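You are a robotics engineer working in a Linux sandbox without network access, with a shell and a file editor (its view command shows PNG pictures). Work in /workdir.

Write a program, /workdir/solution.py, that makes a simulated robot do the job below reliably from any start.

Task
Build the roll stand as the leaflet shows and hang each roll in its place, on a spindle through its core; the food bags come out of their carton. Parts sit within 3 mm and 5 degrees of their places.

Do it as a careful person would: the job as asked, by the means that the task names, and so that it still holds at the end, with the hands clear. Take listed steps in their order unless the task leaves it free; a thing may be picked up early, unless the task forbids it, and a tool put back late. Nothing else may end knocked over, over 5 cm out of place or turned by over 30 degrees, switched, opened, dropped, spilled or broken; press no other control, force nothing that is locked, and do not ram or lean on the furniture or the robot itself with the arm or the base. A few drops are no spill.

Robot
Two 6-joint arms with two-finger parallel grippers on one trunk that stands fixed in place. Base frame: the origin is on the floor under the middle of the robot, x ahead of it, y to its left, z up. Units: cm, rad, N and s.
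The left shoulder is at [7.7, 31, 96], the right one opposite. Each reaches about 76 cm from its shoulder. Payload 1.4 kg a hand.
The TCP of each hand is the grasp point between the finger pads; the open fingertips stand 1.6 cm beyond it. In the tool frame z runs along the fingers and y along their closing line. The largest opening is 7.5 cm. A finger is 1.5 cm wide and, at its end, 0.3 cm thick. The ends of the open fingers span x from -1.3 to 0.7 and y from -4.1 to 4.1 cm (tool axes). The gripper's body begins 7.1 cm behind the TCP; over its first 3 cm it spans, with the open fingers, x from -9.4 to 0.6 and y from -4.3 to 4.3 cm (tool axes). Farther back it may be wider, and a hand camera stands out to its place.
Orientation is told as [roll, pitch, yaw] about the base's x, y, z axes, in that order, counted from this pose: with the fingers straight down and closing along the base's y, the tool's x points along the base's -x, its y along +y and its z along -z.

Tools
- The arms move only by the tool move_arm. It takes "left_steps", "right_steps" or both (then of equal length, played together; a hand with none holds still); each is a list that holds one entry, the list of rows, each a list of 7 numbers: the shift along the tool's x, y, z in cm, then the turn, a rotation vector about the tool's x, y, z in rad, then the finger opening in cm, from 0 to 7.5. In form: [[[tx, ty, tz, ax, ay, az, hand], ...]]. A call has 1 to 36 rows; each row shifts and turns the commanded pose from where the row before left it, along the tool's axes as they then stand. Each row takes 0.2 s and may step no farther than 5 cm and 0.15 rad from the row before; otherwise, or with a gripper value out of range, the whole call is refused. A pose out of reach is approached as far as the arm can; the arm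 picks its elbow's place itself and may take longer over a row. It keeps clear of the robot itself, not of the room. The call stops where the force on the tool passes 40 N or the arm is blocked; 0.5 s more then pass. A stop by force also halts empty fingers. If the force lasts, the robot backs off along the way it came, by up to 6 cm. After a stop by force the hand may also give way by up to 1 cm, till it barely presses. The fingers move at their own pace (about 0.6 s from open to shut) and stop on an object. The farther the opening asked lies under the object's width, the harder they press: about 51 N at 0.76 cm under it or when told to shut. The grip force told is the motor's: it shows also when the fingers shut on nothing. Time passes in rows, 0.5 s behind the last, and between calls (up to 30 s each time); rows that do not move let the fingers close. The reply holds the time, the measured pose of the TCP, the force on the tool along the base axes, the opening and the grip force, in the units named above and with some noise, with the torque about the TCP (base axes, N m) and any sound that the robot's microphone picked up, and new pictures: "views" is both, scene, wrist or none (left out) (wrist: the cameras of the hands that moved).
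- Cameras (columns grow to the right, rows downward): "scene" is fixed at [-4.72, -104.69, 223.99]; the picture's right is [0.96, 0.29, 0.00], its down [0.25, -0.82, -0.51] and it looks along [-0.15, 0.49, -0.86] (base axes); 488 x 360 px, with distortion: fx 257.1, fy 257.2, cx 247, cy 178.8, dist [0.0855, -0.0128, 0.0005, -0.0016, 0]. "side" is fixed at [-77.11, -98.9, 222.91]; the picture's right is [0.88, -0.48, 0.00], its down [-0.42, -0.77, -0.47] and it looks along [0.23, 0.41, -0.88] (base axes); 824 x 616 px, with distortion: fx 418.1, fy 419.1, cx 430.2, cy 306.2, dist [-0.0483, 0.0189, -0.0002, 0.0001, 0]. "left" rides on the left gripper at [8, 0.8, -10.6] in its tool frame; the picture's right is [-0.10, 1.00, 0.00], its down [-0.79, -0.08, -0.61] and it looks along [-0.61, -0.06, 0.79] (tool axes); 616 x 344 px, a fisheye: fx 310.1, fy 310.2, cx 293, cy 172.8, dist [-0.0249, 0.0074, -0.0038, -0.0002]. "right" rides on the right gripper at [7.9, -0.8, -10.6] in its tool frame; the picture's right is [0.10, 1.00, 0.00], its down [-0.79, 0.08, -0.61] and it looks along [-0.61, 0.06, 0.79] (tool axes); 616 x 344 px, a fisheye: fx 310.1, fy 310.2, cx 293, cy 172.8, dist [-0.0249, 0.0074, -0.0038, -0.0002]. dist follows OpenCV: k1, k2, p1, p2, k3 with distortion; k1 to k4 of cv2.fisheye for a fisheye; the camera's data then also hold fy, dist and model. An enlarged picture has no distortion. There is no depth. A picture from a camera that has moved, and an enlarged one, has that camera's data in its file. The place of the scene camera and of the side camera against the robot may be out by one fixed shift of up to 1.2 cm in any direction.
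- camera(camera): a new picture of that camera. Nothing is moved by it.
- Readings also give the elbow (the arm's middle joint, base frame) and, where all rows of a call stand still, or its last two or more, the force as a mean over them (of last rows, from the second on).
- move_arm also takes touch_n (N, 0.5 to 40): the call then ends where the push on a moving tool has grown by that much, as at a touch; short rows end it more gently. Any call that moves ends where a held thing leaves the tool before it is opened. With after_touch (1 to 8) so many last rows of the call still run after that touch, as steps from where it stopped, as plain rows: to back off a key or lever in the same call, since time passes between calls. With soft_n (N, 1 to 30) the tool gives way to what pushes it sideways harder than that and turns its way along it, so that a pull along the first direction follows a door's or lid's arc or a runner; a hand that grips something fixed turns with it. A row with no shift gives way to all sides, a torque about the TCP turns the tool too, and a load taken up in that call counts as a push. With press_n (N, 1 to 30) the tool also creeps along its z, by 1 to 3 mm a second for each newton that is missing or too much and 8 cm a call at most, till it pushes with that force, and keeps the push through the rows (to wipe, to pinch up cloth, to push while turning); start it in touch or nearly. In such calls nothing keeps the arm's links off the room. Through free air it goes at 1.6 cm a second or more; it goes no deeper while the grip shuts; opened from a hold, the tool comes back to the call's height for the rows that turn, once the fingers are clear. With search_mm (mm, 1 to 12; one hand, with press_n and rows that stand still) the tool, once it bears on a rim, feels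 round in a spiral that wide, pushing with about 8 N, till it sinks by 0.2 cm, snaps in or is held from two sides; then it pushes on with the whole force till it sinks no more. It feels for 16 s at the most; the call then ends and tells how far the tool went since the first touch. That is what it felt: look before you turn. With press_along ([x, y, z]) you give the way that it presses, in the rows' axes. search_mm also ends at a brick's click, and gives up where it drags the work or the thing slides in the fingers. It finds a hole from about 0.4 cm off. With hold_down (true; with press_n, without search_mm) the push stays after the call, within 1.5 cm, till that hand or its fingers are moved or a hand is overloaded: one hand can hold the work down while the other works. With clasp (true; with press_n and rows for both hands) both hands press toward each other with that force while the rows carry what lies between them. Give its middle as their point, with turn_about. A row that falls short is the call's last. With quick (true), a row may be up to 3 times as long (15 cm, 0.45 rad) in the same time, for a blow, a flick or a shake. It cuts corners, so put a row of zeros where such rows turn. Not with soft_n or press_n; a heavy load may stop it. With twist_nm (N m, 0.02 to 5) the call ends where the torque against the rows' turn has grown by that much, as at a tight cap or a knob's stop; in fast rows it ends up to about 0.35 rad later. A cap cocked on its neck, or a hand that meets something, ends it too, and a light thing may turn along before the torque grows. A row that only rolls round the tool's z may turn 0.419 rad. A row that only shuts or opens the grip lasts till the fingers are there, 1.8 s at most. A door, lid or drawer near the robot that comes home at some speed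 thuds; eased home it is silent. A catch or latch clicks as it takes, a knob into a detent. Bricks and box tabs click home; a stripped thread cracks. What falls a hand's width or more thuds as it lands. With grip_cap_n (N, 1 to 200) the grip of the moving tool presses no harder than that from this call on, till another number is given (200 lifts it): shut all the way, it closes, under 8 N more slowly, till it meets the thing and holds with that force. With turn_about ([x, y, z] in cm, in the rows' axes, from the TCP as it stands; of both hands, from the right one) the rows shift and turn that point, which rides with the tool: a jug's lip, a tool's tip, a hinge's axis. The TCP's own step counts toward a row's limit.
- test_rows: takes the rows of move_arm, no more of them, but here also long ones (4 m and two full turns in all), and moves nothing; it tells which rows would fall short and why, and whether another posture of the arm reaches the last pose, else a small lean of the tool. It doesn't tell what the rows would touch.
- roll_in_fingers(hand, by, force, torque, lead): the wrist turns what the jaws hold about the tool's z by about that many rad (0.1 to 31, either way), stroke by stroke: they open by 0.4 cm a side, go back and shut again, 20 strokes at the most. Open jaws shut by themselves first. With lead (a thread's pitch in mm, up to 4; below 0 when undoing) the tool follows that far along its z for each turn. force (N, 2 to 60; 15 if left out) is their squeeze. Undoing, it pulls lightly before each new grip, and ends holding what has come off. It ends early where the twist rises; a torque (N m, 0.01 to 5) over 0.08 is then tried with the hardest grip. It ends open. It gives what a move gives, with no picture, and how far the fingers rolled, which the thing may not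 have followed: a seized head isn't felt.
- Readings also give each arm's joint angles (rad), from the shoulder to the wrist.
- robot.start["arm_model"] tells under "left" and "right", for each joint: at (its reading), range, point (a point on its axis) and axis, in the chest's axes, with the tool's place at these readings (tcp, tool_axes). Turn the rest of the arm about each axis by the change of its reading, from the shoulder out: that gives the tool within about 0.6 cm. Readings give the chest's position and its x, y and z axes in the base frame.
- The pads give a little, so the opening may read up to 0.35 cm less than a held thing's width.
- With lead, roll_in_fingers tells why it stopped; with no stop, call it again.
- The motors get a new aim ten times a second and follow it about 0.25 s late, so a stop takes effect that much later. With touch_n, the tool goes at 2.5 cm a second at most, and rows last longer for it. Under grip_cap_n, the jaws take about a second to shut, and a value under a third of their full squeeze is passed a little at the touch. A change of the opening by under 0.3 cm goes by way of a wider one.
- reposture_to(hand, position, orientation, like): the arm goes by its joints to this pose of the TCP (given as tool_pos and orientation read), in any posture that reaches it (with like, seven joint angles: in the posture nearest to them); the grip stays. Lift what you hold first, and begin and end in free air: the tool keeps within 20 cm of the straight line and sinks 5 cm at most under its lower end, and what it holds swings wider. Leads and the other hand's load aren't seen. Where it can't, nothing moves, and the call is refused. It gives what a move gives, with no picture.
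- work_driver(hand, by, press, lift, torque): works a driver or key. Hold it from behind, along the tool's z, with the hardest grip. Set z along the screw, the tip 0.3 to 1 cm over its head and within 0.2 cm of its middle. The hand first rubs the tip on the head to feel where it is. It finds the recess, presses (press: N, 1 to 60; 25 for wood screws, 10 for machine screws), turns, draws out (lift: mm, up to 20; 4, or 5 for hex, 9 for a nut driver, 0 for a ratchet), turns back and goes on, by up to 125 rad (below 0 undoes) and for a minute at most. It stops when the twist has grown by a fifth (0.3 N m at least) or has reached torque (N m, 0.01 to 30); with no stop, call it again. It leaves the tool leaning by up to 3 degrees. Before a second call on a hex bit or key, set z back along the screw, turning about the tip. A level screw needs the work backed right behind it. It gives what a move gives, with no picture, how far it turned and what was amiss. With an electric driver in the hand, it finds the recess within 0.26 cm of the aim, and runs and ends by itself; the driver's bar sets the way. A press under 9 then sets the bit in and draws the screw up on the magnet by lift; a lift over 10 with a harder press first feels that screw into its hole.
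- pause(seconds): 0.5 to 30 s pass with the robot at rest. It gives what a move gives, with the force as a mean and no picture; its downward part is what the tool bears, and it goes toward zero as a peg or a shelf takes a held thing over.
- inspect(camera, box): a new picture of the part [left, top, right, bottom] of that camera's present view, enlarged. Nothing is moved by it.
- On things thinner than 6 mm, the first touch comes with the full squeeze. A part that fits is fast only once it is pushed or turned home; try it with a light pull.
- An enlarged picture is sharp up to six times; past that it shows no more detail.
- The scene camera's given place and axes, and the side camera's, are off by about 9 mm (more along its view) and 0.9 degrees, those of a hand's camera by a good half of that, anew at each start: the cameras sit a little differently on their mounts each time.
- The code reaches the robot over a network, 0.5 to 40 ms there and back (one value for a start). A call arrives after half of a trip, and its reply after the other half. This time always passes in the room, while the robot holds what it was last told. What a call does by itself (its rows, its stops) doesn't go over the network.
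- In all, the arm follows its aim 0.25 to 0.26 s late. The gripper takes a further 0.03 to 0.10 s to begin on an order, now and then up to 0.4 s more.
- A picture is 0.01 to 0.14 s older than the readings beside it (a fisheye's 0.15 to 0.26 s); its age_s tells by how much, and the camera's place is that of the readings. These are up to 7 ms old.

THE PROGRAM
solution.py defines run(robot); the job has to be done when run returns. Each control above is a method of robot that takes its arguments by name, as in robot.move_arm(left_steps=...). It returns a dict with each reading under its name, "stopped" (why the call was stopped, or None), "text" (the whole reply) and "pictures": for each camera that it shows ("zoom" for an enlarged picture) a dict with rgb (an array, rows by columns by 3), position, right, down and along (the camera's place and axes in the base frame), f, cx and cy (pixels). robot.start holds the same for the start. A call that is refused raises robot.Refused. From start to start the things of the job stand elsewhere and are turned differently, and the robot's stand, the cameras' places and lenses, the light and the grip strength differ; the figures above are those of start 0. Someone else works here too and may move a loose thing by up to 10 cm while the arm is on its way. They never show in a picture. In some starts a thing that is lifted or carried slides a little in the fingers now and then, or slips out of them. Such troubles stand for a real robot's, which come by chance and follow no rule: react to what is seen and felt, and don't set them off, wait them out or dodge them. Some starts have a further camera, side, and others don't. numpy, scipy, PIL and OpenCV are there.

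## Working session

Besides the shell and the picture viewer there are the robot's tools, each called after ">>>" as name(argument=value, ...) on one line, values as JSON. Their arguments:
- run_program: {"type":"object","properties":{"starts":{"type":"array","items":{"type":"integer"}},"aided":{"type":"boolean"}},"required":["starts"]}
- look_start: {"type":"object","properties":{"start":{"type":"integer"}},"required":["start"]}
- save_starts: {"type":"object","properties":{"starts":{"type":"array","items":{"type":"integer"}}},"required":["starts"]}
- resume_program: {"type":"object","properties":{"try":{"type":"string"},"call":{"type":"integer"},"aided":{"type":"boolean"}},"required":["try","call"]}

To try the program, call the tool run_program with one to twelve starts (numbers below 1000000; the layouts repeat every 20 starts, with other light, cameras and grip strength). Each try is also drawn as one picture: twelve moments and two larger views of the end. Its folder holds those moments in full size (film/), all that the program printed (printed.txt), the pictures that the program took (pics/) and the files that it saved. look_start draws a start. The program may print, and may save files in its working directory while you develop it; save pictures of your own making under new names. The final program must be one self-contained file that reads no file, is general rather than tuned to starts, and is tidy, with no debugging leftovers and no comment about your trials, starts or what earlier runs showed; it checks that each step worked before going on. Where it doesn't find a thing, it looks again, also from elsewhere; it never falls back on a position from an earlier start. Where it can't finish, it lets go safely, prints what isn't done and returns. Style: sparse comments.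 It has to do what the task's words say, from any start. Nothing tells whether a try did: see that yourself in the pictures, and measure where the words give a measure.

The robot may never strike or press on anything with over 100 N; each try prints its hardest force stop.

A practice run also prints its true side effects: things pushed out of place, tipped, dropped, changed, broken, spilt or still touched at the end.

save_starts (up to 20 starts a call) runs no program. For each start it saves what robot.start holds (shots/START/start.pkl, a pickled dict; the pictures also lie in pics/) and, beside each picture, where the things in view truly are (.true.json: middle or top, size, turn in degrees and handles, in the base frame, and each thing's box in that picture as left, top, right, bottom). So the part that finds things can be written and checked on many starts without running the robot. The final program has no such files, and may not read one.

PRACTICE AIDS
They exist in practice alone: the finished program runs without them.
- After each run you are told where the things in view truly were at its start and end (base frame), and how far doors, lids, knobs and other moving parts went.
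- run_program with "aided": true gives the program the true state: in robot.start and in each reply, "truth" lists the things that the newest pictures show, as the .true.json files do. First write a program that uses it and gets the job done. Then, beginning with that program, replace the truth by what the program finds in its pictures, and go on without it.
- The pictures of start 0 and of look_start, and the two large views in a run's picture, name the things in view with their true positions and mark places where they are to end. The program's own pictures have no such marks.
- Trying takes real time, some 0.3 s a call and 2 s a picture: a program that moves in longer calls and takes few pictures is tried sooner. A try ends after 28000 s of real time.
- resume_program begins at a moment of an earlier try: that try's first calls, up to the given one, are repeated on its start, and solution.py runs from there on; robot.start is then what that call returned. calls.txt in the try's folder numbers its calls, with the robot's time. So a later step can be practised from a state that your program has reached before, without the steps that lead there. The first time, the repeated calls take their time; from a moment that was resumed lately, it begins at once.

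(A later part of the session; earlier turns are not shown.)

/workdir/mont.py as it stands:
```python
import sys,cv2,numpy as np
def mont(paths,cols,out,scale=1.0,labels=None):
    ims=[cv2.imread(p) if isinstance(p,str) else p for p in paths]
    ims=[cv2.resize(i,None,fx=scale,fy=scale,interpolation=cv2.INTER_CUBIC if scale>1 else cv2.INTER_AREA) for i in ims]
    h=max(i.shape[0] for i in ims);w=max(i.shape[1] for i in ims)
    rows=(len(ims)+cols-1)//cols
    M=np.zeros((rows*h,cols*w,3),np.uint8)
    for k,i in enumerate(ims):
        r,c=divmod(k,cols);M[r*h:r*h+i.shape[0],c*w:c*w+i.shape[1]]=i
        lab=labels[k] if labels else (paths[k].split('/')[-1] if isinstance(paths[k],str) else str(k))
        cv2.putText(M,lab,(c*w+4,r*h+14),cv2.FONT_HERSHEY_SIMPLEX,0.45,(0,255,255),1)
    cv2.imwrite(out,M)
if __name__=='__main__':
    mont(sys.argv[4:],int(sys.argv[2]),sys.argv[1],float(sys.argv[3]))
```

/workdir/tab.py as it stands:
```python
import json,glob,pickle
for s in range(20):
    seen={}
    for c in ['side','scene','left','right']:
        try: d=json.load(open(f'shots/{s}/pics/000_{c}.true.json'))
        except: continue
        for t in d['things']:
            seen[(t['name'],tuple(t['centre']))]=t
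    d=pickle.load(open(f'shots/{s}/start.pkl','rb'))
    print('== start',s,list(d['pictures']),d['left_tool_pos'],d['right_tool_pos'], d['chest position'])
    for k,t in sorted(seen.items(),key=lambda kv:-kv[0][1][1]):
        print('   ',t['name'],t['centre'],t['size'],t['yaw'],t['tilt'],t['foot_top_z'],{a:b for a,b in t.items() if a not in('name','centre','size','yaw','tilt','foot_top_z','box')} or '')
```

```bash
cd /workdir && cat src/c_vision.py dev.py t_fit.py lay.py
```

```text
# ---------------------------------------------------------------- seeing

# log(R/G) and log(B/G) of each colour: its middle, the half-length of its streak and its width.
CHROMA = {GREEN: ((-0.28, -0.135), (0.07, 0.04), 0.07), WOOD: ((0.25, -0.53), (0.08, -0.22), 0.065),
          BROWN: ((0.39, -0.46), (0.08, -0.2), 0.075), BLUE: ((-0.27, 0.2), (0.08, -0.04), 0.08),
          GREY: ((0.0, -0.05), (0.01, -0.11), 0.07)}
# How well a colour seen (columns) stands for a colour expected (rows).
AKIN = np.array([[1, 0.02, 0.02, 0.1, 0.2, 0.5], [0.02, 1, 0.6, 0.02, 0.06, 0.3], [0.02, 0.6, 1, 0.02, 0.1, 0.4],
                 [0.1, 0.02, 0.02, 1, 0.3, 0.2], [0.25, 0.1, 0.1, 0.3, 1, 0.6], [0.1, 0.1, 0.1, 0.1, 0.3, 1]])


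def camera_pose(picture):
    T = shift(*picture["position"])
    T[:3, :3] = Rotation.from_matrix(np.array([picture[k] for k in ("right", "down", "along")]).T).as_matrix()
    return T


def sample(image, uv):
    """The image's values at any array of pixel positions."""
    flat = np.asarray(uv, np.float32).reshape(-1, 2)
    padded = np.zeros((-(-max(len(flat), 1) // 1024) * 1024, 2), np.float32)
    padded[:len(flat)] = flat
    out = cv2.remap(image, padded.reshape(-1, 1024, 2), None, cv2.INTER_LINEAR, borderMode=cv2.BORDER_REPLICATE)
    return out.reshape(len(padded), -1)[:len(flat)].reshape(uv.shape[:-1] + image.shape[2:])


class View:
    """One picture from a hand's camera, whole or enlarged."""

    def __init__(self, picture, hand, whole=None):
        self.hand, self.whole = hand, whole
        self.dist = picture["dist"] if picture.get("model") == "fisheye" else None
        self.focal = np.array([picture["f"], picture.get("fy", picture["f"])])
        self.centre = np.array([picture["cx"], picture["cy"]]) - 0.5
        self.rgb = cv2.GaussianBlur(picture["rgb"].astype(np.float32), (0, 0), 0.7)
        self.size = np.array(self.rgb.shape[1::-1])
        self.colours = self.classify()
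        self.akin = self.colours @ AKIN.T.astype(np.float32)

    def classify(self):
        rgb = self.rgb + 4
        chroma = np.log(rgb[..., [0, 2]] / rgb[..., 1:2])
        blur = (2.0 / rgb[..., 1]) ** 2
        odds = []
        for middle, streak, width in CHROMA.values():
            d, streak = chroma - np.float32(middle), np.float32(streak)
            d = d - np.clip(d @ streak / (streak @ streak), -1, 1)[..., None] * streak
            odds.append((1 + (d ** 2).sum(-1) / (4 * (width ** 2 + blur))) ** -4)
        odds = np.stack(odds, -1)
        dark = np.clip((42 - self.rgb.max(-1, keepdims=True)) / 24, 0, 1)
        dark = dark * np.maximum(odds[..., GREY:] / odds.sum(-1, keepdims=True), dark ** 2)
        return np.concatenate([odds / odds.sum(-1, keepdims=True) * (1 - dark), dark], -1).astype(np.float32)

    @property
    def pose(self):
        return self.hand.pose @ self.hand.mount

    def warp(self, angle):
        a2 = angle ** 2
        return angle * (1 + a2 * (self.dist[0] + a2 * (self.dist[1] + a2 * (self.dist[2] + a2 * self.dist[3]))))

    def pixels(self, p):
        """Where points, given in the camera's axes, show."""
        if self.dist is None:
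            return self.centre + self.focal * p[..., :2] / np.maximum(p[..., 2:], 1e-3)
        r = np.maximum(np.hypot(p[..., 0], p[..., 1]), 1e-9)
        return self.centre + self.focal * p[..., :2] * (self.warp(np.minimum(np.arctan2(r, p[..., 2]), 1.4)) / r)[..., None]

    def rays(self, uv):
        m = (uv - self.centre) / self.focal
        if self.dist is None:
            return unit(np.concatenate([m, np.ones_like(m[..., :1])], -1))
        table = np.linspace(0, 1.4, 200)
        angle = np.interp(np.linalg.norm(m, axis=-1, keepdims=True), self.warp(table), table)
        return np.concatenate([unit(m) * np.sin(angle), np.cos(angle)], -1)

    def shows(self, p, margin=4):
        uv = self.pixels(p)
        inside = ((uv >= margin) & (uv < self.size - 1 - margin)).all(-1) & (p[..., 2] > 0.48 * np.linalg.norm(p, axis=-1))
        return inside if self.whole is None else inside & self.whole.shows(p, 1)


def cast(eye, rays, parts):
    """For rays from a camera at pose eye: the distance, part, colour and normal of what each meets."""
    depth, which = np.full(len(rays), np.inf), np.full(len(rays), -1)
    colour, normal = np.full(len(rays), GREY), np.tile(Z, (len(rays), 1))
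    for k, part in enumerate(parts):
        pose = part.pose
        M = inv(pose) @ eye
        index, t, c, n = part.shape.cast(M[:3, 3], rays @ M[:3, :3].T)
        nearer = t < depth[index]
        index = index[nearer]
        depth[index], which[index], colour[index], normal[index] = t[nearer], k, c[nearer], n[nearer] @ pose[:3, :3].T
    return depth, which, colour, normal


def outline(view, parts, wanted):
    """The marks of the wanted parts that should show as clean edges, and what lies to each side of them."""
    eye, found = view.pose, []
    for k, part in enumerate(parts):
        if part in wanted:
            M = inv(eye) @ part.pose
            points, tangents = part.shape.marks(inv(M)[:3, 3])
            found.append(np.c_[apply(M, points), tangents @ M[:3, :3].T, np.full(len(points), k)])
    found = np.vstack(found)
    found = found[view.shows(found[:, :3], 6)]
    p, owner = found[:, :3], found[:, 6].astype(int)
    uv = view.pixels(p)
    slope = np.stack([view.pixels(p + 1e-3 * axis) - uv for axis in np.eye(3)], -1) * 1e3
    tangent = np.einsum("nij,nj->ni", slope, found[:, 3:6])
    normal = unit(tangent) @ [[0, 1], [-1, 0]]
    cells = np.c_[(uv / 4).round(), (2 * np.abs(normal[:, 0])).round(), owner]
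    rays = view.rays(uv[:, None] + normal[:, None] * np.array([-3.2, -0.9, 0.9, 3.2])[:, None])
    depth, which, colour, facing = (a.reshape(len(p), 4, *a.shape[1:]) for a in cast(eye, rays.reshape(-1, 3), parts))
    far = np.linalg.norm(p, axis=1)[:, None]
    own = (which[:, 1:3] == owner[:, None]) & (np.abs(depth[:, 1:3] - far) < 0.6 + far * 0.015)
    keep = own.any(1) & (depth[:, 1:3] > far - 0.8 - far * 0.015).all(1)
    keep &= (colour[:, 0] == colour[:, 1]) & (colour[:, 2] == colour[:, 3])
    keep &= ((colour != DARK) | (which == owner[:, None])).all(1)
    alike = np.einsum("nkd,nkd->nk", facing[:, :3], facing[:, 1:])
    round_side = np.array([isinstance(part.shape, Rod) for part in parts] + [False])[which[:, 1:3]]
    crease = ((alike[:, [0, 2]] > 0.95) | round_side).all(1) & ((alike[:, 1] < 0.8) | (which[:, 1] != which[:, 2]))
    keep &= (colour[:, 1] != colour[:, 2]) | crease
    keep = np.flatnonzero(keep)
    keep = keep[np.unique(cells[keep], axis=0, return_index=True)[1]]
    lit = np.where(round_side.any(1), 0, facing[:, 2, 2] - facing[:, 1, 2])
    pull = np.einsum("ni,nij->nj", normal, slope) @ eye[:3, :3].T
    return dict(point=apply(eye, p[keep]), pull=pull[keep], uv=uv[keep], normal=normal[keep],
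                owner=owner[keep], sides=colour[keep, 1:3], lit=lit[keep])


def edges_near(view, marks, reach, count=4):
    """For each mark, the offsets (px) of the likeliest edges along its normal, and their merits."""
    steps = np.arange(-reach - 4, reach + 4.1, 0.5)
    uv = marks["uv"][:, None] + marks["normal"][:, None] * steps[:, None]
    beside = marks["normal"][:, None, ::-1] * (1.2, -1.2)
    rgb = sum(sample(view.rgb, uv + k * beside) for k in (-1, 0, 1)) / 3
    rise = gaussian_filter1d(rgb, 1.2, axis=1, order=1) * 2
    light = rise.mean(-1)
    tint = np.linalg.norm(rise - light[..., None], axis=-1)
    rows = np.arange(len(uv))
    differ = (marks["sides"][:, 0] != marks["sides"][:, 1]) & (marks["sides"].max(1) != DARK)
    strength = np.hypot(light * np.where(differ, 0.45, 1)[:, None], tint * np.where(differ, 2, 1)[:, None])
    akin = np.concatenate([sample(view.akin[..., k:k + 3].copy(), uv) for k in (0, 3)], -1)
    before, after = akin[rows, :, marks["sides"][:, 0]], akin[rows, :, marks["sides"][:, 1]]
    match = np.roll(before, 5, 1) * np.roll(after, -5, 1)
    swapped = np.roll(before, -5, 1) * np.roll(after, 5, 1)
    same = np.maximum(np.roll(before, 5, 1) * np.roll(after, 5, 1), np.roll(before, -5, 1) * np.roll(after, -5, 1))
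    match = np.where(differ[:, None], np.maximum(match - 0.6 * np.maximum(swapped, same), 0.15 * match), 0.6 * match)
    match *= np.where(~differ[:, None] & (light * marks["lit"][:, None] < 0) & (abs(marks["lit"]) > 0.4)[:, None], 0.3, 1)
    contrast = strength / (rgb.mean(-1) + 25)
    left, right = np.roll(strength, 1, 1), np.roll(strength, -1, 1)
    merit = match * contrast ** 2 / (contrast ** 2 + 0.025 ** 2) * ((strength > left) & (strength >= right))
    merit[:, np.abs(steps) > reach] = 0
    place = steps + 0.25 * np.clip((right - left) / np.maximum(2 * strength - left - right, 1e-6), -1, 1)
    best = np.argsort(-merit * np.exp(-0.5 * (steps / reach) ** 2), axis=1)[:, :count]
    return place[rows[:, None], best], merit[rows[:, None], best]


def spread(*sigmas):
    """A covariance from the shifts' sigmas (cm) and the turns' (degrees)."""
    return np.diag(np.r_[sigmas[:3], np.radians(sigmas[3:])] ** 2)


class Fit:
    """Moves hands and parts, each within its covariance, till their edges lie on those in the views."""

    def __init__(self, views, parts, wanted, doubts):
        self.views, self.parts, self.wanted = views, parts, wanted
        self.movers = list(doubts)
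        self.origins = [m.place.copy() for m in self.movers]
        self.root = np.zeros((6 * len(doubts),) * 2)
        for k, cov in enumerate(doubts.values()):
            self.root[6 * k:6 * k + 6, 6 * k:6 * k + 6] = np.linalg.cholesky(cov + 1e-12 * np.eye(6))
        self.state, self.cov = np.zeros(len(self.root)), np.eye(len(self.root))
        self.random = np.random.default_rng(0)

    def run(self):
        for width, starts in ((2.2, 24), (1.6, 6), (1.0, 0), (0.7, 0)):
            if not self.measure(width):
                break
            self.step(width, starts)
        return self

    def measure(self, width):
        rows = []
        for view in self.views:
            marks = outline(view, self.parts, self.wanted)
            if not len(marks["uv"]):
                continue
            J = np.zeros((len(marks["uv"]), len(self.state)))
            for k, mover in enumerate(self.movers):
                moved = np.array([part is mover or part.hand is mover for part in self.parts])[marks["owner"]]
                pose = mover.pose
                pull = marks["pull"] @ pose[:3, :3] * (moved - float(view.hand is mover))[:, None]
                J[:, 6 * k:6 * k + 6] = np.c_[pull, np.cross(apply(inv(pose), marks["point"]), pull)]
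            J = J @ self.root
            doubt = np.sqrt(((J @ self.cov) * J).sum(1))
            reach = int(np.clip(3 * np.percentile(doubt, 90) + 2.5 * width, 4, 45))
            place, merit = edges_near(view, marks, reach, 3 if reach < 10 else 6)
            noise = np.hypot(0.6, 0.025 * np.linalg.norm(marks["pull"], axis=1))
            rows.append((J, place, merit, noise, marks["owner"], marks["sides"][:, 0] != marks["sides"][:, 1]))
        most = max([r[1].shape[1] for r in rows], default=0)
        rows = [(J, *(np.pad(a, ((0, 0), (0, most - a.shape[1]))) for a in (place, merit)), *rest)
                for J, place, merit, *rest in rows]
        self.owner = np.zeros(0, int)
        if rows:
            self.J, place, self.merit, self.noise, self.owner, self.bold = (np.concatenate(a) for a in zip(*rows))
            self.place = place + (self.J @ self.state)[:, None]
            # Parts with few marks count for more, so that each is fitted in its own right.
            self.weight = np.minimum(1.0, 120 / np.bincount(self.owner))[self.owner] ** 0.5
        return bool(rows)

    def settle(self, state, widths):
        """Expectation-maximisation from a state; returns its score, the state and its information."""
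        for width in widths:
            sigma = self.noise * width / 0.6
            miss = self.place - (self.J @ state)[:, None]
            odds = self.merit * np.exp(-0.5 * (miss / sigma[:, None]) ** 2)
            total = odds.sum(1) + 0.08
            weight = self.weight * (1 - 0.08 / total) / (2.0 * sigma) ** 2
            mean = (odds * miss).sum(1) / np.maximum(total - 0.08, 1e-9)
            information = np.eye(len(state)) + self.J.T @ (weight[:, None] * self.J)
            state = state + np.linalg.solve(information, self.J.T @ (weight * mean) - state)
        return 0.25 * self.weight @ np.log(total / 0.08) - 0.5 * state @ state, state, information

    def step(self, width, starts):
        root = np.linalg.cholesky(self.cov)
        doubt = np.percentile(np.linalg.norm(self.J @ root, axis=1), 80)
        widths = np.geomspace(max(width, 0.6 * doubt), width, 5)
        tries = [self.settle(self.state, np.r_[widths, width]), self.settle(self.state, [width] * 4)]
        if doubt > 1.5 * width:
            for _ in range(starts):
                tries.append(self.settle(self.state + 1.2 * root @ self.random.normal(size=len(root)), widths[1:]))
            for k in range(0, len(root), 6):
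                for _ in range(starts // 6):
                    kick = np.zeros(len(root))
                    kick[k:k + 6] = 1.3 * self.random.normal(size=6)
                    tries.append(self.settle(max(tries, key=lambda t: t[0])[1] + root @ kick, widths[2:]))
        _, self.state, self.information = max(tries, key=lambda t: t[0])
        self.cov = np.linalg.inv(self.information) * 4 + (self.cov * 0.08 if starts else 0)
        for mover, origin, d in zip(self.movers, self.origins, (self.root @ self.state).reshape(-1, 6)):
            mover.place = nudge(origin, d)

    def undo(self, mover):
        mover.place = self.origins[self.movers.index(mover)]

    def support(self, *parts):
        """How many marks of these parts were looked for, and the share of them that lie on an edge."""
        mine = np.isin(self.owner, [self.parts.index(p) for p in parts if p in self.parts])
        if not mine.any():
            return 0, 0.0
        miss = np.abs(self.place - (self.J @ self.state)[:, None])
        hit = ((miss < 2 * self.noise[:, None]) & (self.merit > 0.06)).any(1)
        weight = np.where(self.bold, 1.0, 0.3)[mine]
        return int(mine.sum()), float(weight @ hit[mine] / weight.sum())

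    def doubt(self, *movers):
        """The covariance left, in the movers' own axes."""
        index = np.concatenate([6 * self.movers.index(m) + np.arange(6) for m in movers])
        cov = np.linalg.inv(self.information) if len(self.owner) else np.eye(len(self.root))
        return (self.root @ cov @ self.root.T)[np.ix_(index, index)]
"""offline helpers"""
import glob,pickle,json,time
for f in sorted(glob.glob('/workdir/src/[a-y]_*.py')): exec(compile(open(f).read(),f,'exec'))
from lay import layout
from mont import mont
np.set_printoptions(precision=2,suppress=True,linewidth=170)
def rpy(p,o):
    T=shift(*p);T[:3,:3]=Rotation.from_euler('xyz',o).as_matrix();return T@FINGERS_DOWN
class H:
    def __init__(s,pose,mount): s.place=pose;s.mount=mount
    @property
    def pose(s): return s.place
def hand_parts(h,w):
    return [Part('f',FINGERS[s],shift(0,s*w/2,0),h) for s in(-1,1)]+[Part('palm',PALM,np.eye(4),h)]
def truth_parts(s):
    L=layout(s);B=flat_pose(*L['org'],BOARD_Z,L['yaw'])
    P=[Part('board',BOARD,B),Part('rack',RACK,B),Part('leaflet',LEAFLET,B),Part('base',BASE,flat_pose(*L['base'],BOARD_Z,L['byaw']))]
    for t in L['T']:
        n=t['name'];c=t['centre'];y=np.radians(t['yaw'])
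        if abs(wrap(y-L['yaw']))<0.012:y=L['yaw']
        if 'panel' in n:P.append(Part('panel',PANEL,flat_pose(c[0],c[1],75,y)))
        if 'rail' in n:P.append(Part('rail',RAIL,flat_pose(c[0],c[1],75.5,y)))
        if 'spindle' in n:P.append(Part('spindle',SPINDLE,flat_pose(*c,y)))
        if 'carton' in n:P+= [Part('carton',CARTON,B@shift(0.3,-40.7,0)),Part('flap',FLAP,B@shift(0.3,-40.7,0))]
        for k in ROLLS:
            if n.startswith(k):P.append(Part(k,ROLLS[k],flat_pose(*c,y)))
    return P
def draw(view,parts,wanted=None,sc=2,gamma=0.7):
    m=outline(view,parts,wanted or parts);pl,me=edges_near(view,m,4,3)
    im=cv2.resize((255*(view.rgb[...,::-1]/255)**gamma).astype(np.uint8),None,fx=sc,fy=sc,interpolation=cv2.INTER_CUBIC)
    hit=((np.abs(pl)<1.3)&(me>0.06)).any(1)
    for uv,h,sd in zip(m['uv'],hit,m['sides']):
        cv2.circle(im,tuple(((uv+.5)*sc*16-8).astype(int)),14,((0,255,0) if sd[0]!=sd[1] else (255,200,0)) if h else (0,0,255),-1,cv2.LINE_AA,4)
    return im
from dev import *
import sys
s=int(sys.argv[1]);L=pickle.load(open(f'runs/008_start{s}/cal.pkl','rb'))['log'];P=truth_parts(s);ims=[]
for i in map(int,sys.argv[2:]):
    l=L[i];h=l['h'];T=rpy(l['rd'][h+'_tool_pos'],l['rd'][h+'_orientation']);hd=H(T,inv(T)@camera_pose(l['pic']))
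    t=time.time();v=View(l['pic'],hd);parts=P+hand_parts(hd,l['rd'][h+'_width']);t1=time.time()
    for _ in range(2): f=Fit([v],parts,P,{hd:spread(.7,.7,.7,2.5,2.5,2.5)}).run()
    d=offset(T,hd.pose);print(i,h,d[:3],np.degrees(d[3:]),f.support(*P),np.sqrt(np.diag(f.doubt(hd)))*[1,1,1,57,57,57],round(t1-t,2),round(time.time()-t1,2))
    ims.append(draw(v,parts,P,1.5))
mont(ims,2,'v/a.png')
import json,numpy as np
def things(s):
    seen={}
    for c in ['side','scene','left','right']:
        for t in json.load(open(f'/workdir/shots/{s}/pics/000_{c}.true.json'))['things']: seen[(t['name'],tuple(t['centre']))]=t
    return list(seen.values())
def layout(s):
    T=things(s)
    pan=sorted([t['centre'] for t in T if 'panel' in t['name']],key=lambda c:-c[1])
    br=[t['centre'] for t in T if 'brown' in t['name']][0]
    d=np.array(pan[0])-br;yaw=np.arctan2(-d[0],d[1])
    c,sn=np.cos(yaw),np.sin(yaw)
    org=np.array(pan[0][:2])-42.5*np.array([-sn,c])
    b=[t for t in T if 'stand base' in t['name']][0]
    byaw=np.radians((b['yaw']+90+90)%180-90)
    if np.hypot(*(np.array(b['centre'][:2])-org))<0.5: byaw=yaw
    return dict(org=org,yaw=yaw,base=np.array(b['centre'][:2]),byaw=byaw,T=T)
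```

```bash
cd /workdir && cat solution.py | head -180; python3 tab.py | head -60; cat reach.py meas.py
```

```text
"""Builds the roll stand and hangs the four rolls, guided by the two hand cameras.

Lengths are in cm. Poses are 4x4 matrices. A part's x runs along its length.
"""
import itertools

import cv2
import numpy as np
from scipy.ndimage import gaussian_filter1d
from scipy.spatial import ConvexHull
from scipy.spatial.transform import Rotation

X, Y, Z = np.eye(3)
FINGERS_DOWN = np.diag([-1.0, 1.0, -1.0, 1.0])


class Trouble(Exception):
    """A step that did not work out."""


def unit(v):
    return v / np.maximum(np.linalg.norm(v, axis=-1, keepdims=True), 1e-12)


def shift(x=0.0, y=0.0, z=0.0):
    T = np.eye(4)
    T[:3, 3] = x, y, z
    return T


def turn(axis, angle):
    """Rotation about a unit axis; an array of angles gives a stack of poses."""
    angle = np.asarray(angle, float)[..., None, None]
    K = np.zeros((4, 4))
    K[:3, :3] = np.cross(np.eye(3), axis)
    return np.eye(4) + np.sin(angle) * K + (1 - np.cos(angle)) * (K @ K)


def inv(T):
    return np.linalg.inv(T)


def apply(T, points):
    return np.asarray(points, float) @ np.swapaxes(T[..., :3, :3], -1, -2) + (
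        T[..., None, :3, 3] if T.ndim > 2 else T[:3, 3])


def nudge(T, d):
    """T shifted by d[:3] and turned by d[3:] about its own origin, in its own axes."""
    D = shift(*d[:3])
    D[:3, :3] = Rotation.from_rotvec(d[3:]).as_matrix()
    return T @ D


def offset(A, B):
    """The d for which nudge(A, d) is B."""
    D = inv(A) @ B
    return np.r_[D[:3, 3], Rotation.from_matrix(D[:3, :3]).as_rotvec()]


def blend(A, B, steps):
    d = offset(A, B)
    return np.array([nudge(A, d * k / steps) for k in range(1, steps + 1)])


def flat_pose(x, y, z, yaw):
    return shift(x, y, z) @ turn(Z, yaw)


def heading(T):
    return np.arctan2(T[1, 0], T[0, 0])


def wrap(angle):
    return (angle + np.pi) % (2 * np.pi) - np.pi


class Chain:
    """Kinematics of one arm: a yaw joint, three pitch joints and a yaw-roll wrist."""

    JOINTS = [0, 1, 3, 4, 5, 6]
    LEVEL = np.array([0, 0, np.pi / 2, 0, np.pi / 2, 0])

    def __init__(self, model, chest):
        self.at = np.array(model["at"])[self.JOINTS]
        self.limits = np.array(model["range"])[self.JOINTS]
        self.points = np.array(model["point"])[self.JOINTS] + chest
        self.axes = unit(np.array(model["axis"])[self.JOINTS])
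        self.tool = shift(*(np.array(model["tcp"]) + chest))
        self.tool[:3, :3] = Rotation.from_matrix(np.array(model["tool_axes"]).T).as_matrix()
        self.tool, self.points, self.axes = self.joints(self.LEVEL)
        self.at = self.LEVEL
        self.wrist = np.array([self.points[4, 0], self.points[4, 1], self.points[5, 2]])

    def links(self, q):
        """How far each link has moved from its place at the joint angles self.at."""
        q = np.asarray(q, float)
        T, out = np.eye(4), []
        for i in range(6):
            T = T @ shift(*self.points[i]) @ turn(self.axes[i], q[..., i] - self.at[i]) @ shift(*-self.points[i])
            out.append(T)
        return np.stack(out, axis=-3)

    def joints(self, q):
        """The tool's pose, and a point on each joint's axis with its direction."""
        L = self.links(q)
        points = np.einsum("...jab,jb->...ja", L[..., :3, :3], self.points) + L[..., :3, 3]
        return L[..., 5, :, :] @ self.tool, points, np.einsum("...jab,jb->...ja", L[..., :3, :3], self.axes)

    def pose(self, q):
        return self.links(q)[..., 5, :, :] @ self.tool

    def solve(self, T):
        """Joint angles for tool poses, and the room (rad) left to the nearest limit."""
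        M = T @ inv(self.tool)
        R = M[..., :3, :3]
        w = R @ self.wrist + M[..., :3, 3] - self.points[0]
        yaw = np.arctan2(w[..., 1], w[..., 0])
        R = turn(Z, -yaw)[..., :3, :3] @ R
        side = np.arcsin(np.clip(R[..., 1, 0], -1, 1))
        pitch = np.arctan2(-R[..., 2, 0], R[..., 0, 0])
        roll = np.arctan2(-R[..., 1, 2], R[..., 1, 1])
        plane = [p[0] - 1j * p[2] for p in (*(self.points[:4] - self.points[0]), self.wrist - self.points[0])]
        upper, fore, last = np.diff(plane[1:])
        span = np.hypot(w[..., 0], w[..., 1]) - 1j * w[..., 2] - plane[1] - last * np.exp(1j * pitch)
        bend = (abs(span) ** 2 - abs(upper) ** 2 - abs(fore) ** 2) / (2 * abs(upper) * abs(fore))
        elbow = np.arccos(np.clip(bend, -1, 1)) - np.angle(fore / upper)
        shoulder = np.angle(span / (upper + fore * np.exp(1j * elbow)))
        signs = np.sign([self.axes[i, k] for i, k in enumerate((2, 1, 1, 1, 2, 0))])
        q = self.LEVEL + signs * np.stack([yaw, shoulder, elbow, wrap(pitch - shoulder - elbow), side, roll], -1)
        return q, np.where(abs(bend) < 1, self.room(q), -abs(bend))

    def room(self, q):
        straight = 0.6 * (q[..., 2] - 0.35)
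        return np.minimum(np.minimum(q - self.limits[:, 0], self.limits[:, 1] - q).min(-1), straight)
import pickle
def rpy(p,o):
    T=shift(*p);T[:3,:3]=Rotation.from_euler('xyz',o).as_matrix();return T@FINGERS_DOWN
def run(robot):
    s=robot.start;log=[]
    tr=s['truth'];tr=tr['things'] if isinstance(tr,dict) else tr
    B=np.array([t['centre'] for t in tr if 'stand base' in t['name']][0])
    ch={h:Chain(s['arm_model'][h],np.array([0,0,96.])) for h in('left','right')}
    cmd={h:rpy(s[h+'_tool_pos'],s[h+'_orientation']) for h in ch};last=[s]
    rng=np.random.default_rng(1)
    def path(h,T):
        q0=ch[h].solve(cmd[h])[0];q1=ch[h].solve(T)[0]
        n=int(max(2,np.abs(q1-q0).sum()/0.16,np.linalg.norm((T-cmd[h])[:3,3])/3.5))
        return ch[h].pose(np.linspace(q0,q1,n+1)[1:])
    def go(h,T,g=7.5):
        P=path(h,T);rows=[[*map(float,offset(a,b)),g] for a,b in zip([cmd[h],*P[:-1]],P)]+[[0]*6+[g]]*2
        r=robot.move_arm(**{h+'_steps':[rows]});cmd[h]=P[-1]
        odd=[l for l in r['text'].split('\n') if not l.startswith(('left_','right_','chest','t:','truth')) and 'joints allow' not in l]
        if odd: print(odd[0][:200]);cmd[h]=rpy(r[h+'_tool_pos'],r[h+'_orientation'])
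        r=robot.camera(camera=h) if 0 else r
        p=robot.camera(camera=h)
        log.append(dict(h=h,rd={k:v for k,v in r.items() if k not in('pictures','truth')},cmd=cmd[h],pic=p['pictures'][h],keys=list(p)))
    home={'left':rpy([27,min(42,B[1]+42),99],[0,0,0]),'right':rpy([27,-42,99],[0,0,0])}
    for h,sg in(('right',-1),('left',1)): go(h,home[h])
    for h,sg in(('right',-1),('left',1)):
        for g in (4.5,1.2,0,7.5): go(h,home[h],g)
        k=0
        while k<16:
            T=rpy([rng.uniform(B[0]-22,B[0]+6),B[1]+sg*rng.uniform(-8,32),rng.uniform(90,102)],[rng.uniform(-.3,.3),rng.uniform(-.7,.1),rng.uniform(-1.2,1.2)])
            if ch[h].solve(T)[1]<0.1 or T[0,3]<26: continue
            c=apply(T,[8,0,-10.6]);d=T[:3,:3]@[-.45,0,.89];hit=c+d*(75-c[2])/d[2]
            if abs(hit[0]-B[0])>14 or abs(hit[1]-B[1])>28: continue
            P=path(h,T)
            if len(P)>33 or P[:,2,3].min()<(92 if h=='left' else 88) or apply(P,[[10,0,-11]])[:,0,1].max()>B[1]+52: continue
            go(h,T);k+=1
        go(h,home[h])
    pickle.dump(dict(log=log,model=s['arm_model']),open('cal.pkl','wb'));print(log[0]['keys'])
== start 0 ['scene', 'right', 'left', 'side'] [26.77, 45.59, 96.52] [29.12, -16.4, 99.02] [0.01, -0.03, 96.01]
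    slotted side panel [55.3, 42.7, 80.9] [28.0, 1.0, 11.8] 0.0 0 [75.0, 86.8] 
    slotted side panel [55.3, 38.9, 80.9] [28.0, 1.0, 11.8] 0.0 0 [75.0, 86.8] 
    notched tie rail [55.3, 35.1, 77.1] [26.0, 0.8, 3.2] 0.0 0 [75.5, 78.7] 
    notched tie rail [55.4, 31.3, 77.1] [26.0, 0.8, 3.2] 0.0 0 [75.5, 78.7] 
    roll spindle [55.4, 28.0, 76.5] [26.2, 1.2, 1.2] 0.0 9 [75.8, 77.2] 
    roll spindle [55.4, 24.7, 76.5] [26.2, 1.2, 1.2] 0.0 9 [75.8, 77.2] 
    roll spindle [55.4, 21.4, 76.5] [26.2, 1.2, 1.2] 0.0 9 [75.8, 77.2] 
    roll spindle [55.4, 18.1, 76.5] [26.2, 1.2, 1.2] 0.0 9 [75.8, 77.2] 
    roll stand base [55.5, 0.2, 76.1] [26.2, 29.6, 2.8] -90.0 0 [74.7, 77.5] 
    brown baking paper roll [55.6, -18.6, 76.9] [20.0, 4.3, 4.3] 0.0 0 [74.7, 79.0] 
    blue cling film roll [55.7, -25.9, 76.5] [20.0, 3.6, 3.6] 0.0 0 [74.7, 78.3] 
    silver foil roll [55.7, -33.2, 76.5] [20.0, 3.5, 3.5] 0.0 0 [74.7, 78.2] 
    opened carton [56.0, -40.5, 78.3] [5.4, 21.5, 7.2] -90.0 0 [74.7, 81.9] 
    white food bag roll [50.2, -40.6, 77.0] [20.0, 4.0, 4.0] 0.0 0 [74.9, 79.0] 
== start 1 ['scene', 'right', 'left', 'side'] [34.03, 19.93, 96.77] [26.6, -6.79, 96.77] [0.02, -0.0, 95.99]
    slotted side panel [40.6, 48.6, 80.9] [28.0, 1.0, 11.8] 3.0 0 [75.0, 86.8] 
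    slotted side panel [40.8, 44.8, 80.9] [28.0, 1.0, 11.8] 3.0 0 [75.0, 86.8] 
    notched tie rail [41.0, 41.0, 77.1] [26.0, 0.8, 3.2] 3.0 0 [75.5, 78.7] 
    notched tie rail [41.2, 37.2, 77.1] [26.0, 0.8, 3.2] 3.0 0 [75.5, 78.7] 
    roll spindle [41.4, 33.9, 76.5] [26.2, 1.2, 1.2] 3.0 9 [75.8, 77.2] 
    roll spindle [41.5, 30.6, 76.5] [26.2, 1.2, 1.2] 3.0 9 [75.8, 77.2] 
    roll spindle [41.7, 27.3, 76.5] [26.2, 1.2, 1.2] 3.0 9 [75.8, 77.2] 
    roll spindle [41.9, 24.0, 76.5] [26.2, 1.2, 1.2] 3.0 9 [75.8, 77.2] 
    green parts board [53.3, 6.7, 75.1] [90.0, 56.0, 3.2] -87.0 0 [73.5, 76.7] 
    roll stand base [42.8, 6.2, 76.1] [26.2, 29.6, 2.8] -87.0 0 [74.7, 77.5] 
    brown baking paper roll [43.7, -12.6, 76.9] [20.0, 4.3, 4.3] 3.0 0 [74.7, 79.0] 
    blue cling film roll [44.1, -19.9, 76.5] [20.0, 3.6, 3.6] 3.0 0 [74.7, 78.3] 
    silver foil roll [39.7, -27.4, 76.5] [20.0, 3.5, 3.5] 2.0 23 [74.2, 78.8] 
    opened carton [45.1, -34.5, 78.3] [5.4, 21.5, 7.2] -87.0 0 [74.7, 81.9] 
    white food bag roll [39.4, -34.8, 77.0] [20.0, 4.0, 4.0] 3.0 0 [74.9, 79.0] 
== start 2 ['scene', 'right', 'left', 'side'] [29.26, 41.48, 96.77] [30.58, -24.99, 96.84] [0.01, 0.01, 96.01]
    roll spindle [44.6, 42.5, 74.1] [26.2, 1.2, 1.2] 2.0 0 [73.5, 74.7] 
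    slotted side panel [44.1, 34.4, 80.9] [28.0, 1.0, 11.8] 3.0 0 [75.0, 86.8] 
    slotted side panel [44.3, 30.6, 80.9] [28.0, 1.0, 11.8] 3.0 0 [75.0, 86.8] 
    notched tie rail [44.5, 26.8, 77.1] [26.0, 0.8, 3.2] 3.0 0 [75.5, 78.7] 
    notched tie rail [44.7, 23.0, 77.1] [26.0, 0.8, 3.2] 3.0 0 [75.5, 78.7] 
    roll spindle [44.9, 19.7, 76.5] [26.2, 1.2, 1.2] 3.0 9 [75.8, 77.2] 
    roll spindle [45.3, 13.1, 76.5] [26.2, 1.2, 1.2] 3.0 9 [75.8, 77.2] 
    roll spindle [45.5, 9.8, 76.5] [26.2, 1.2, 1.2] 3.0 9 [75.8, 77.2] 
    green parts board [57.0, -7.4, 75.1] [90.0, 56.0, 3.2] -87.0 0 [73.5, 76.7] 
    roll stand base [46.5, -8.0, 76.1] [26.2, 29.6, 2.8] -87.0 0 [74.7, 77.5] 
    brown baking paper roll [47.6, -26.8, 76.9] [20.0, 4.3, 4.3] 3.0 0 [74.7, 79.0] 
    blue cling film roll [48.0, -34.1, 76.5] [20.0, 3.6, 3.6] 3.0 0 [74.7, 78.3] 
    silver foil roll [48.4, -41.4, 76.5] [20.0, 3.5, 3.5] 3.0 0 [74.7, 78.2] 
    opened carton [49.0, -48.6, 78.3] [5.4, 21.5, 7.2] -87.0 0 [74.7, 81.9] 
    white food bag roll [43.3, -49.0, 77.0] [20.0, 4.0, 4.0] 3.0 0 [74.9, 79.0] 
== start 3 ['scene', 'right', 'left', 'side'] [26.34, 46.22, 96.77] [30.8, -12.7, 96.79] [-0.01, -0.01, 96.01]
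    slotted side panel [49.9, 44.8, 80.9] [28.0, 1.0, 11.8] 2.0 0 [75.0, 86.8] 
    slotted side panel [50.1, 41.0, 80.9] [28.0, 1.0, 11.8] 2.0 0 [75.0, 86.8] 
    notched tie rail [50.2, 37.2, 77.1] [26.0, 0.8, 3.2] 2.0 0 [75.5, 78.7] 
    notched tie rail [50.4, 33.4, 77.1] [26.0, 0.8, 3.2] 2.0 0 [75.5, 78.7] 
    roll spindle [50.5, 30.1, 76.5] [26.2, 1.2, 1.2] 2.0 9 [75.8, 77.2] 
    roll spindle [50.7, 26.8, 76.5] [26.2, 1.2, 1.2] 2.0 9 [75.8, 77.2] 
    roll spindle [50.8, 23.5, 76.5] [26.2, 1.2, 1.2] 2.0 9 [75.8, 77.2] 
    roll spindle [51.0, 20.2, 76.5] [26.2, 1.2, 1.2] 2.0 9 [75.8, 77.2] 
    green parts board [62.2, 2.8, 75.1] [90.0, 56.0, 3.2] -88.0 0 [73.5, 76.7] 
    roll stand base [51.7, 2.3, 76.1] [26.2, 29.6, 2.8] -88.0 0 [74.7, 77.5] 
    brown baking paper roll [52.5, -16.4, 76.9] [20.0, 4.3, 4.3] 2.0 0 [74.7, 79.0] 
    blue cling film roll [52.8, -23.7, 76.5] [20.0, 3.6, 3.6] 2.0 0 [74.7, 78.3] 
from kin import *
from lay import layout
def Rz(a): return Rot.from_euler('z',a).as_matrix()
def ok(h,p,R,m=0.04):
    k=K[h]
    for q0 in ([0,.3,1.6,1.0,1.57,0],):
        q,e=k.ik(np.array(p,float),R,q0,40)
        if e<1e-3 and (q>k.rng[:,0]+m).all() and (q<k.rng[:,1]-m).all() and q[2]>0.35: return True
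    return False
for s in range(20):
    L=layout(s);B=np.r_[L['base'],0];a=L['byaw']
    out=f"{s:2d} base {L['base']} "
    for side in (1,-1):
        r={}
        for h in('left','right'):
            r[h[0]]=[th for th in (0,.2,.4,.6,.8,1.0,1.2) if all(ok(h,B+Rz(a)@[0,side*11.2,z],Rz(a)@rpy(0,-th,0)) for z in (82.5,86))][:1]
        out+=f" pan{side} {r}"
    for dx in (0,-5,-10):
      best={}
      for h,sg in(('left',1),('right',-1)):
        c=[]
        for off in (0,3,6,8):
          for th in (0,.3,.6,.9):
            for ya in (1,-1):
                R=Rz(a)@Rot.from_euler('x',-sg*th).as_matrix()@rpy(0,0,ya*np.pi/2)
                if not c and all(ok(h,B+[dx,0,0]+Rz(a)@[12.2,sg*off,z],R) for z in (86.5,89.5)): c.append((off,th,ya))
        best[h[0]]=c[:1]
      out+=f" | far{dx} {best}"
      if best['l']:break
    print(out.replace("'",""))
import json,numpy as np,glob
from scipy.optimize import least_squares
from scipy.spatial.transform import Rotation as Rot
np.set_printoptions(precision=2,suppress=True,linewidth=150)
def cam(run,n): return json.load(open(glob.glob(f'runs/{run}_*/pics/{n:03d}_zoom.json')[0]))
def ray(c,u,v):
    u=615-(u%616);v=615-(v%616)
    return np.array([(u+.5-c['cx'])/c['f'],(v+.5-c['cy'])/c['f'],1])
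def pnp(obs,c,org,yaw):
    Rb=Rot.from_euler('z',yaw).as_matrix()
    Rc=Rb.T@np.array([c['right'],c['down'],c['along']]).T;pc=Rb.T@(np.array(c['position'])-org)
    def f(x):
        R=Rot.from_rotvec(x[:3]).as_matrix()@Rc;p=pc+x[3:]
        return np.concatenate([((R.T@(np.array(P)-p))[:2]/(R.T@(np.array(P)-p))[2]-r[:2])*1000 for r,P in obs])
    s=least_squares(f,np.zeros(6));print('res mrad',s.fun,'rot deg',np.degrees(s.x[:3]),'shift',s.x[3:])
    return Rot.from_rotvec(s.x[:3]).as_matrix()@Rc,pc+s.x[3:]
def hit(R,p,r,ax,val):
    d=R@r;return p+d*(val-p[ax])/d[ax]
if __name__=='__main__':
    C={n:cam('007',n) for n in range(6,11)}
    obs=[(ray(C[10],815,873),(-13,30.7,78.7)),(ray(C[10],838,1033),(-13,30.7,75.5)),(ray(C[9],350,712),(13,30.7,78.7)),(ray(C[9],358,873),(13,30.7,75.5)),(ray(C[10],887,772),(-13,34.5,78.7)),(ray(C[9],247,645),(13,34.5,78.7)),(ray(C[7],1151,109),(14,38.2,86.8))]
    R,p=pnp(obs,C[7],np.array([43.3,-1.3,0]),np.radians(2.4))
    for u,v in [(1151,109),(1113,122),(1107,132),(1110,185),(1078,191),(1075,148),(1068,138),(990,166),(985,177),(989,257),(938,266),(934,200),(926,189),(781,240),(775,251),(780,337),(724,348),(719,278),(709,265),(1168,440)]: print(hit(R,p,ray(C[7],u,v),1,38.2)[[0,2]]-[0,75],end=' ')
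    print()
    for u,v in [(1776,130),(1783,192),(1739,202),(1734,148),(1727,138),(1600,188),(1593,202),(1600,261),(1551,274),(1546,215),(1540,208),(1450,244),(1446,255),(1451,299),(1416,307),(1411,265),(1402,257),(1357,275),(1371,380)]: print(hit(R,p,ray(C[8],u,v),1,38.2)[[0,2]]-[0,75],end=' ')
    print()
    for u,v in [(902,934),(972,917),(982,980),(995,991),(910,1000),(902,1017)]: print(hit(R,p,ray(C[10],u,v),1,30.7)[[0,2]]-[0,75.5],end=' ')
    for u,v in [(243,819),(297,806),(301,872),(311,885),(247,889),(238,906)]: print(hit(R,p,ray(C[9],u,v),1,30.7)[[0,2]]-[0,75.5],end=' ')
    print('\nrack')
    for u,v in [(1134,902),(1174,893),(1100,1030),(1150,1018),(1061,1191),(1118,1175)]: print(hit(R,p,ray(C[10],u,v),2,76.7),end=' ')
    for u,v in [(72,890),(111,881),(167,998),(211,987),(280,1126),(328,1113)]: print(hit(R,p,ray(C[9],u,v),2,76.7),end=' ')
    print('\ntip',[hit(R,p,ray(C[10],u,v),1,27.8) for u,v in [(741,1110),(780,1057),(775,1142),(745,1090),(744,1134)]])Traceback (most recent call last):
  File "/workdir/tab.py", line 12, in <module>
    print('   ',t['name'],t['centre'],t['size'],t['yaw'],t['tilt'],t['foot_top_z'],{a:b for a,b in t.items() if a not in('name','centre','size','yaw','tilt','foot_top_z','box')} or '')
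    ~~~~~^^^^^^^^^^^^^^^^^^^^^^^^^^^^^^^^^^^^^^^^^^^^^^^^^^^^^^^^^^^^^^^^^^^^^^^^^^^^^^^^^^^^^^^^^^^^^^^^^^^^^^^^^^^^^^^^^^^^^^^^^^^^^^^^^^^^^^^^^^^^^^^^^^^^^^^^^^^^^^^^^^^^^^^^^^^^^^^
BrokenPipeError: [Errno 32] Broken pipe
```

View /workdir/start0/pics/000_side.png

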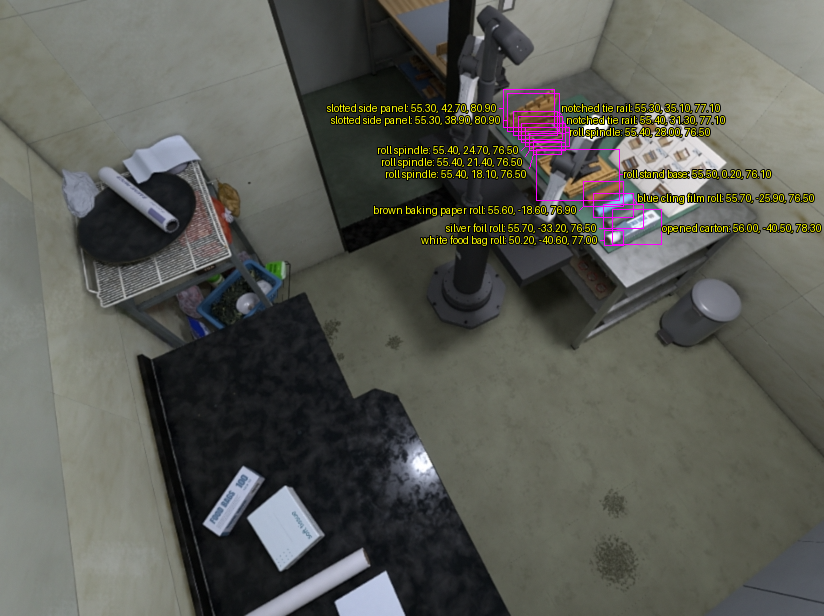

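```bash
cd /workdir && ls runs v; python3 t_fit.py 4 6 7 8 9 27 28 2>&1 | tail; ls runs/*/ | head -80
```

```text
runs:
002_start1
003_start0
004_start0
005_start1
006_start10
007_start4
008_start12
008_start3
008_start4

v:
a.png
b.png
/workdir/src/c_vision.py:213: RuntimeWarning: divide by zero encountered in divide
  self.weight = np.minimum(1.0, 120 / np.bincount(self.owner))[self.owner] ** 0.5
6 right [ 0.16 -0.22 -0.69] [ 0.12 -1.85  0.05] (678, 0.8893859292395285) [0.05 0.02 0.03 0.05 0.1  0.05] 0.09 0.6
7 right [ 0.02  1.11 -0.29] [ 1.68 -1.39  0.72] (731, 0.9454102355808286) [0.05 0.09 0.09 0.12 0.11 0.07] 0.08 0.85
8 right [0.1  0.86 0.01] [ 1.67 -1.16  0.  ] (843, 0.9507764836383805) [0.04 0.06 0.05 0.1  0.1  0.06] 0.05 0.85
9 right [ 0.28  0.8  -0.42] [ 0.69 -1.68  0.18] (812, 0.9381145170618854) [0.05 0.06 0.05 0.1  0.09 0.06] 0.05 0.86
27 left [ 0.71 -0.26  0.08] [1.09 1.06 0.32] (1423, 0.8917789131444496) [0.03 0.03 0.02 0.04 0.07 0.03] 0.05 1.13
28 left [ 0.53 -0.67 -0.05] [ 1.54 -0.1   0.42] (1263, 0.8684126815820166) [0.03 0.02 0.03 0.05 0.07 0.03] 0.05 0.97
runs/002_start1/:
pics

runs/003_start0/:
calls.txt
film
film.png
pics
printed.txt
solution.py

runs/004_start0/:
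calls.txt
film
film.png
pics
printed.txt
solution.py

runs/005_start1/:
calls.txt
film
film.png
pics
printed.txt
solution.py

runs/006_start10/:
calls.txt
film
film.png
pics
printed.txt
solution.py

runs/007_start4/:
calls.txt
film
film.png
pics
printed.txt
solution.py

runs/008_start12/:
cal.pkl
calls.txt
film
film.png
pics
printed.txt
solution.py

runs/008_start3/:
cal.pkl
calls.txt
film
film.png
pics
printed.txt
solution.py

runs/008_start4/:
cal.pkl
calls.txt
film
film.png
pics
printed.txt
solution.py
```

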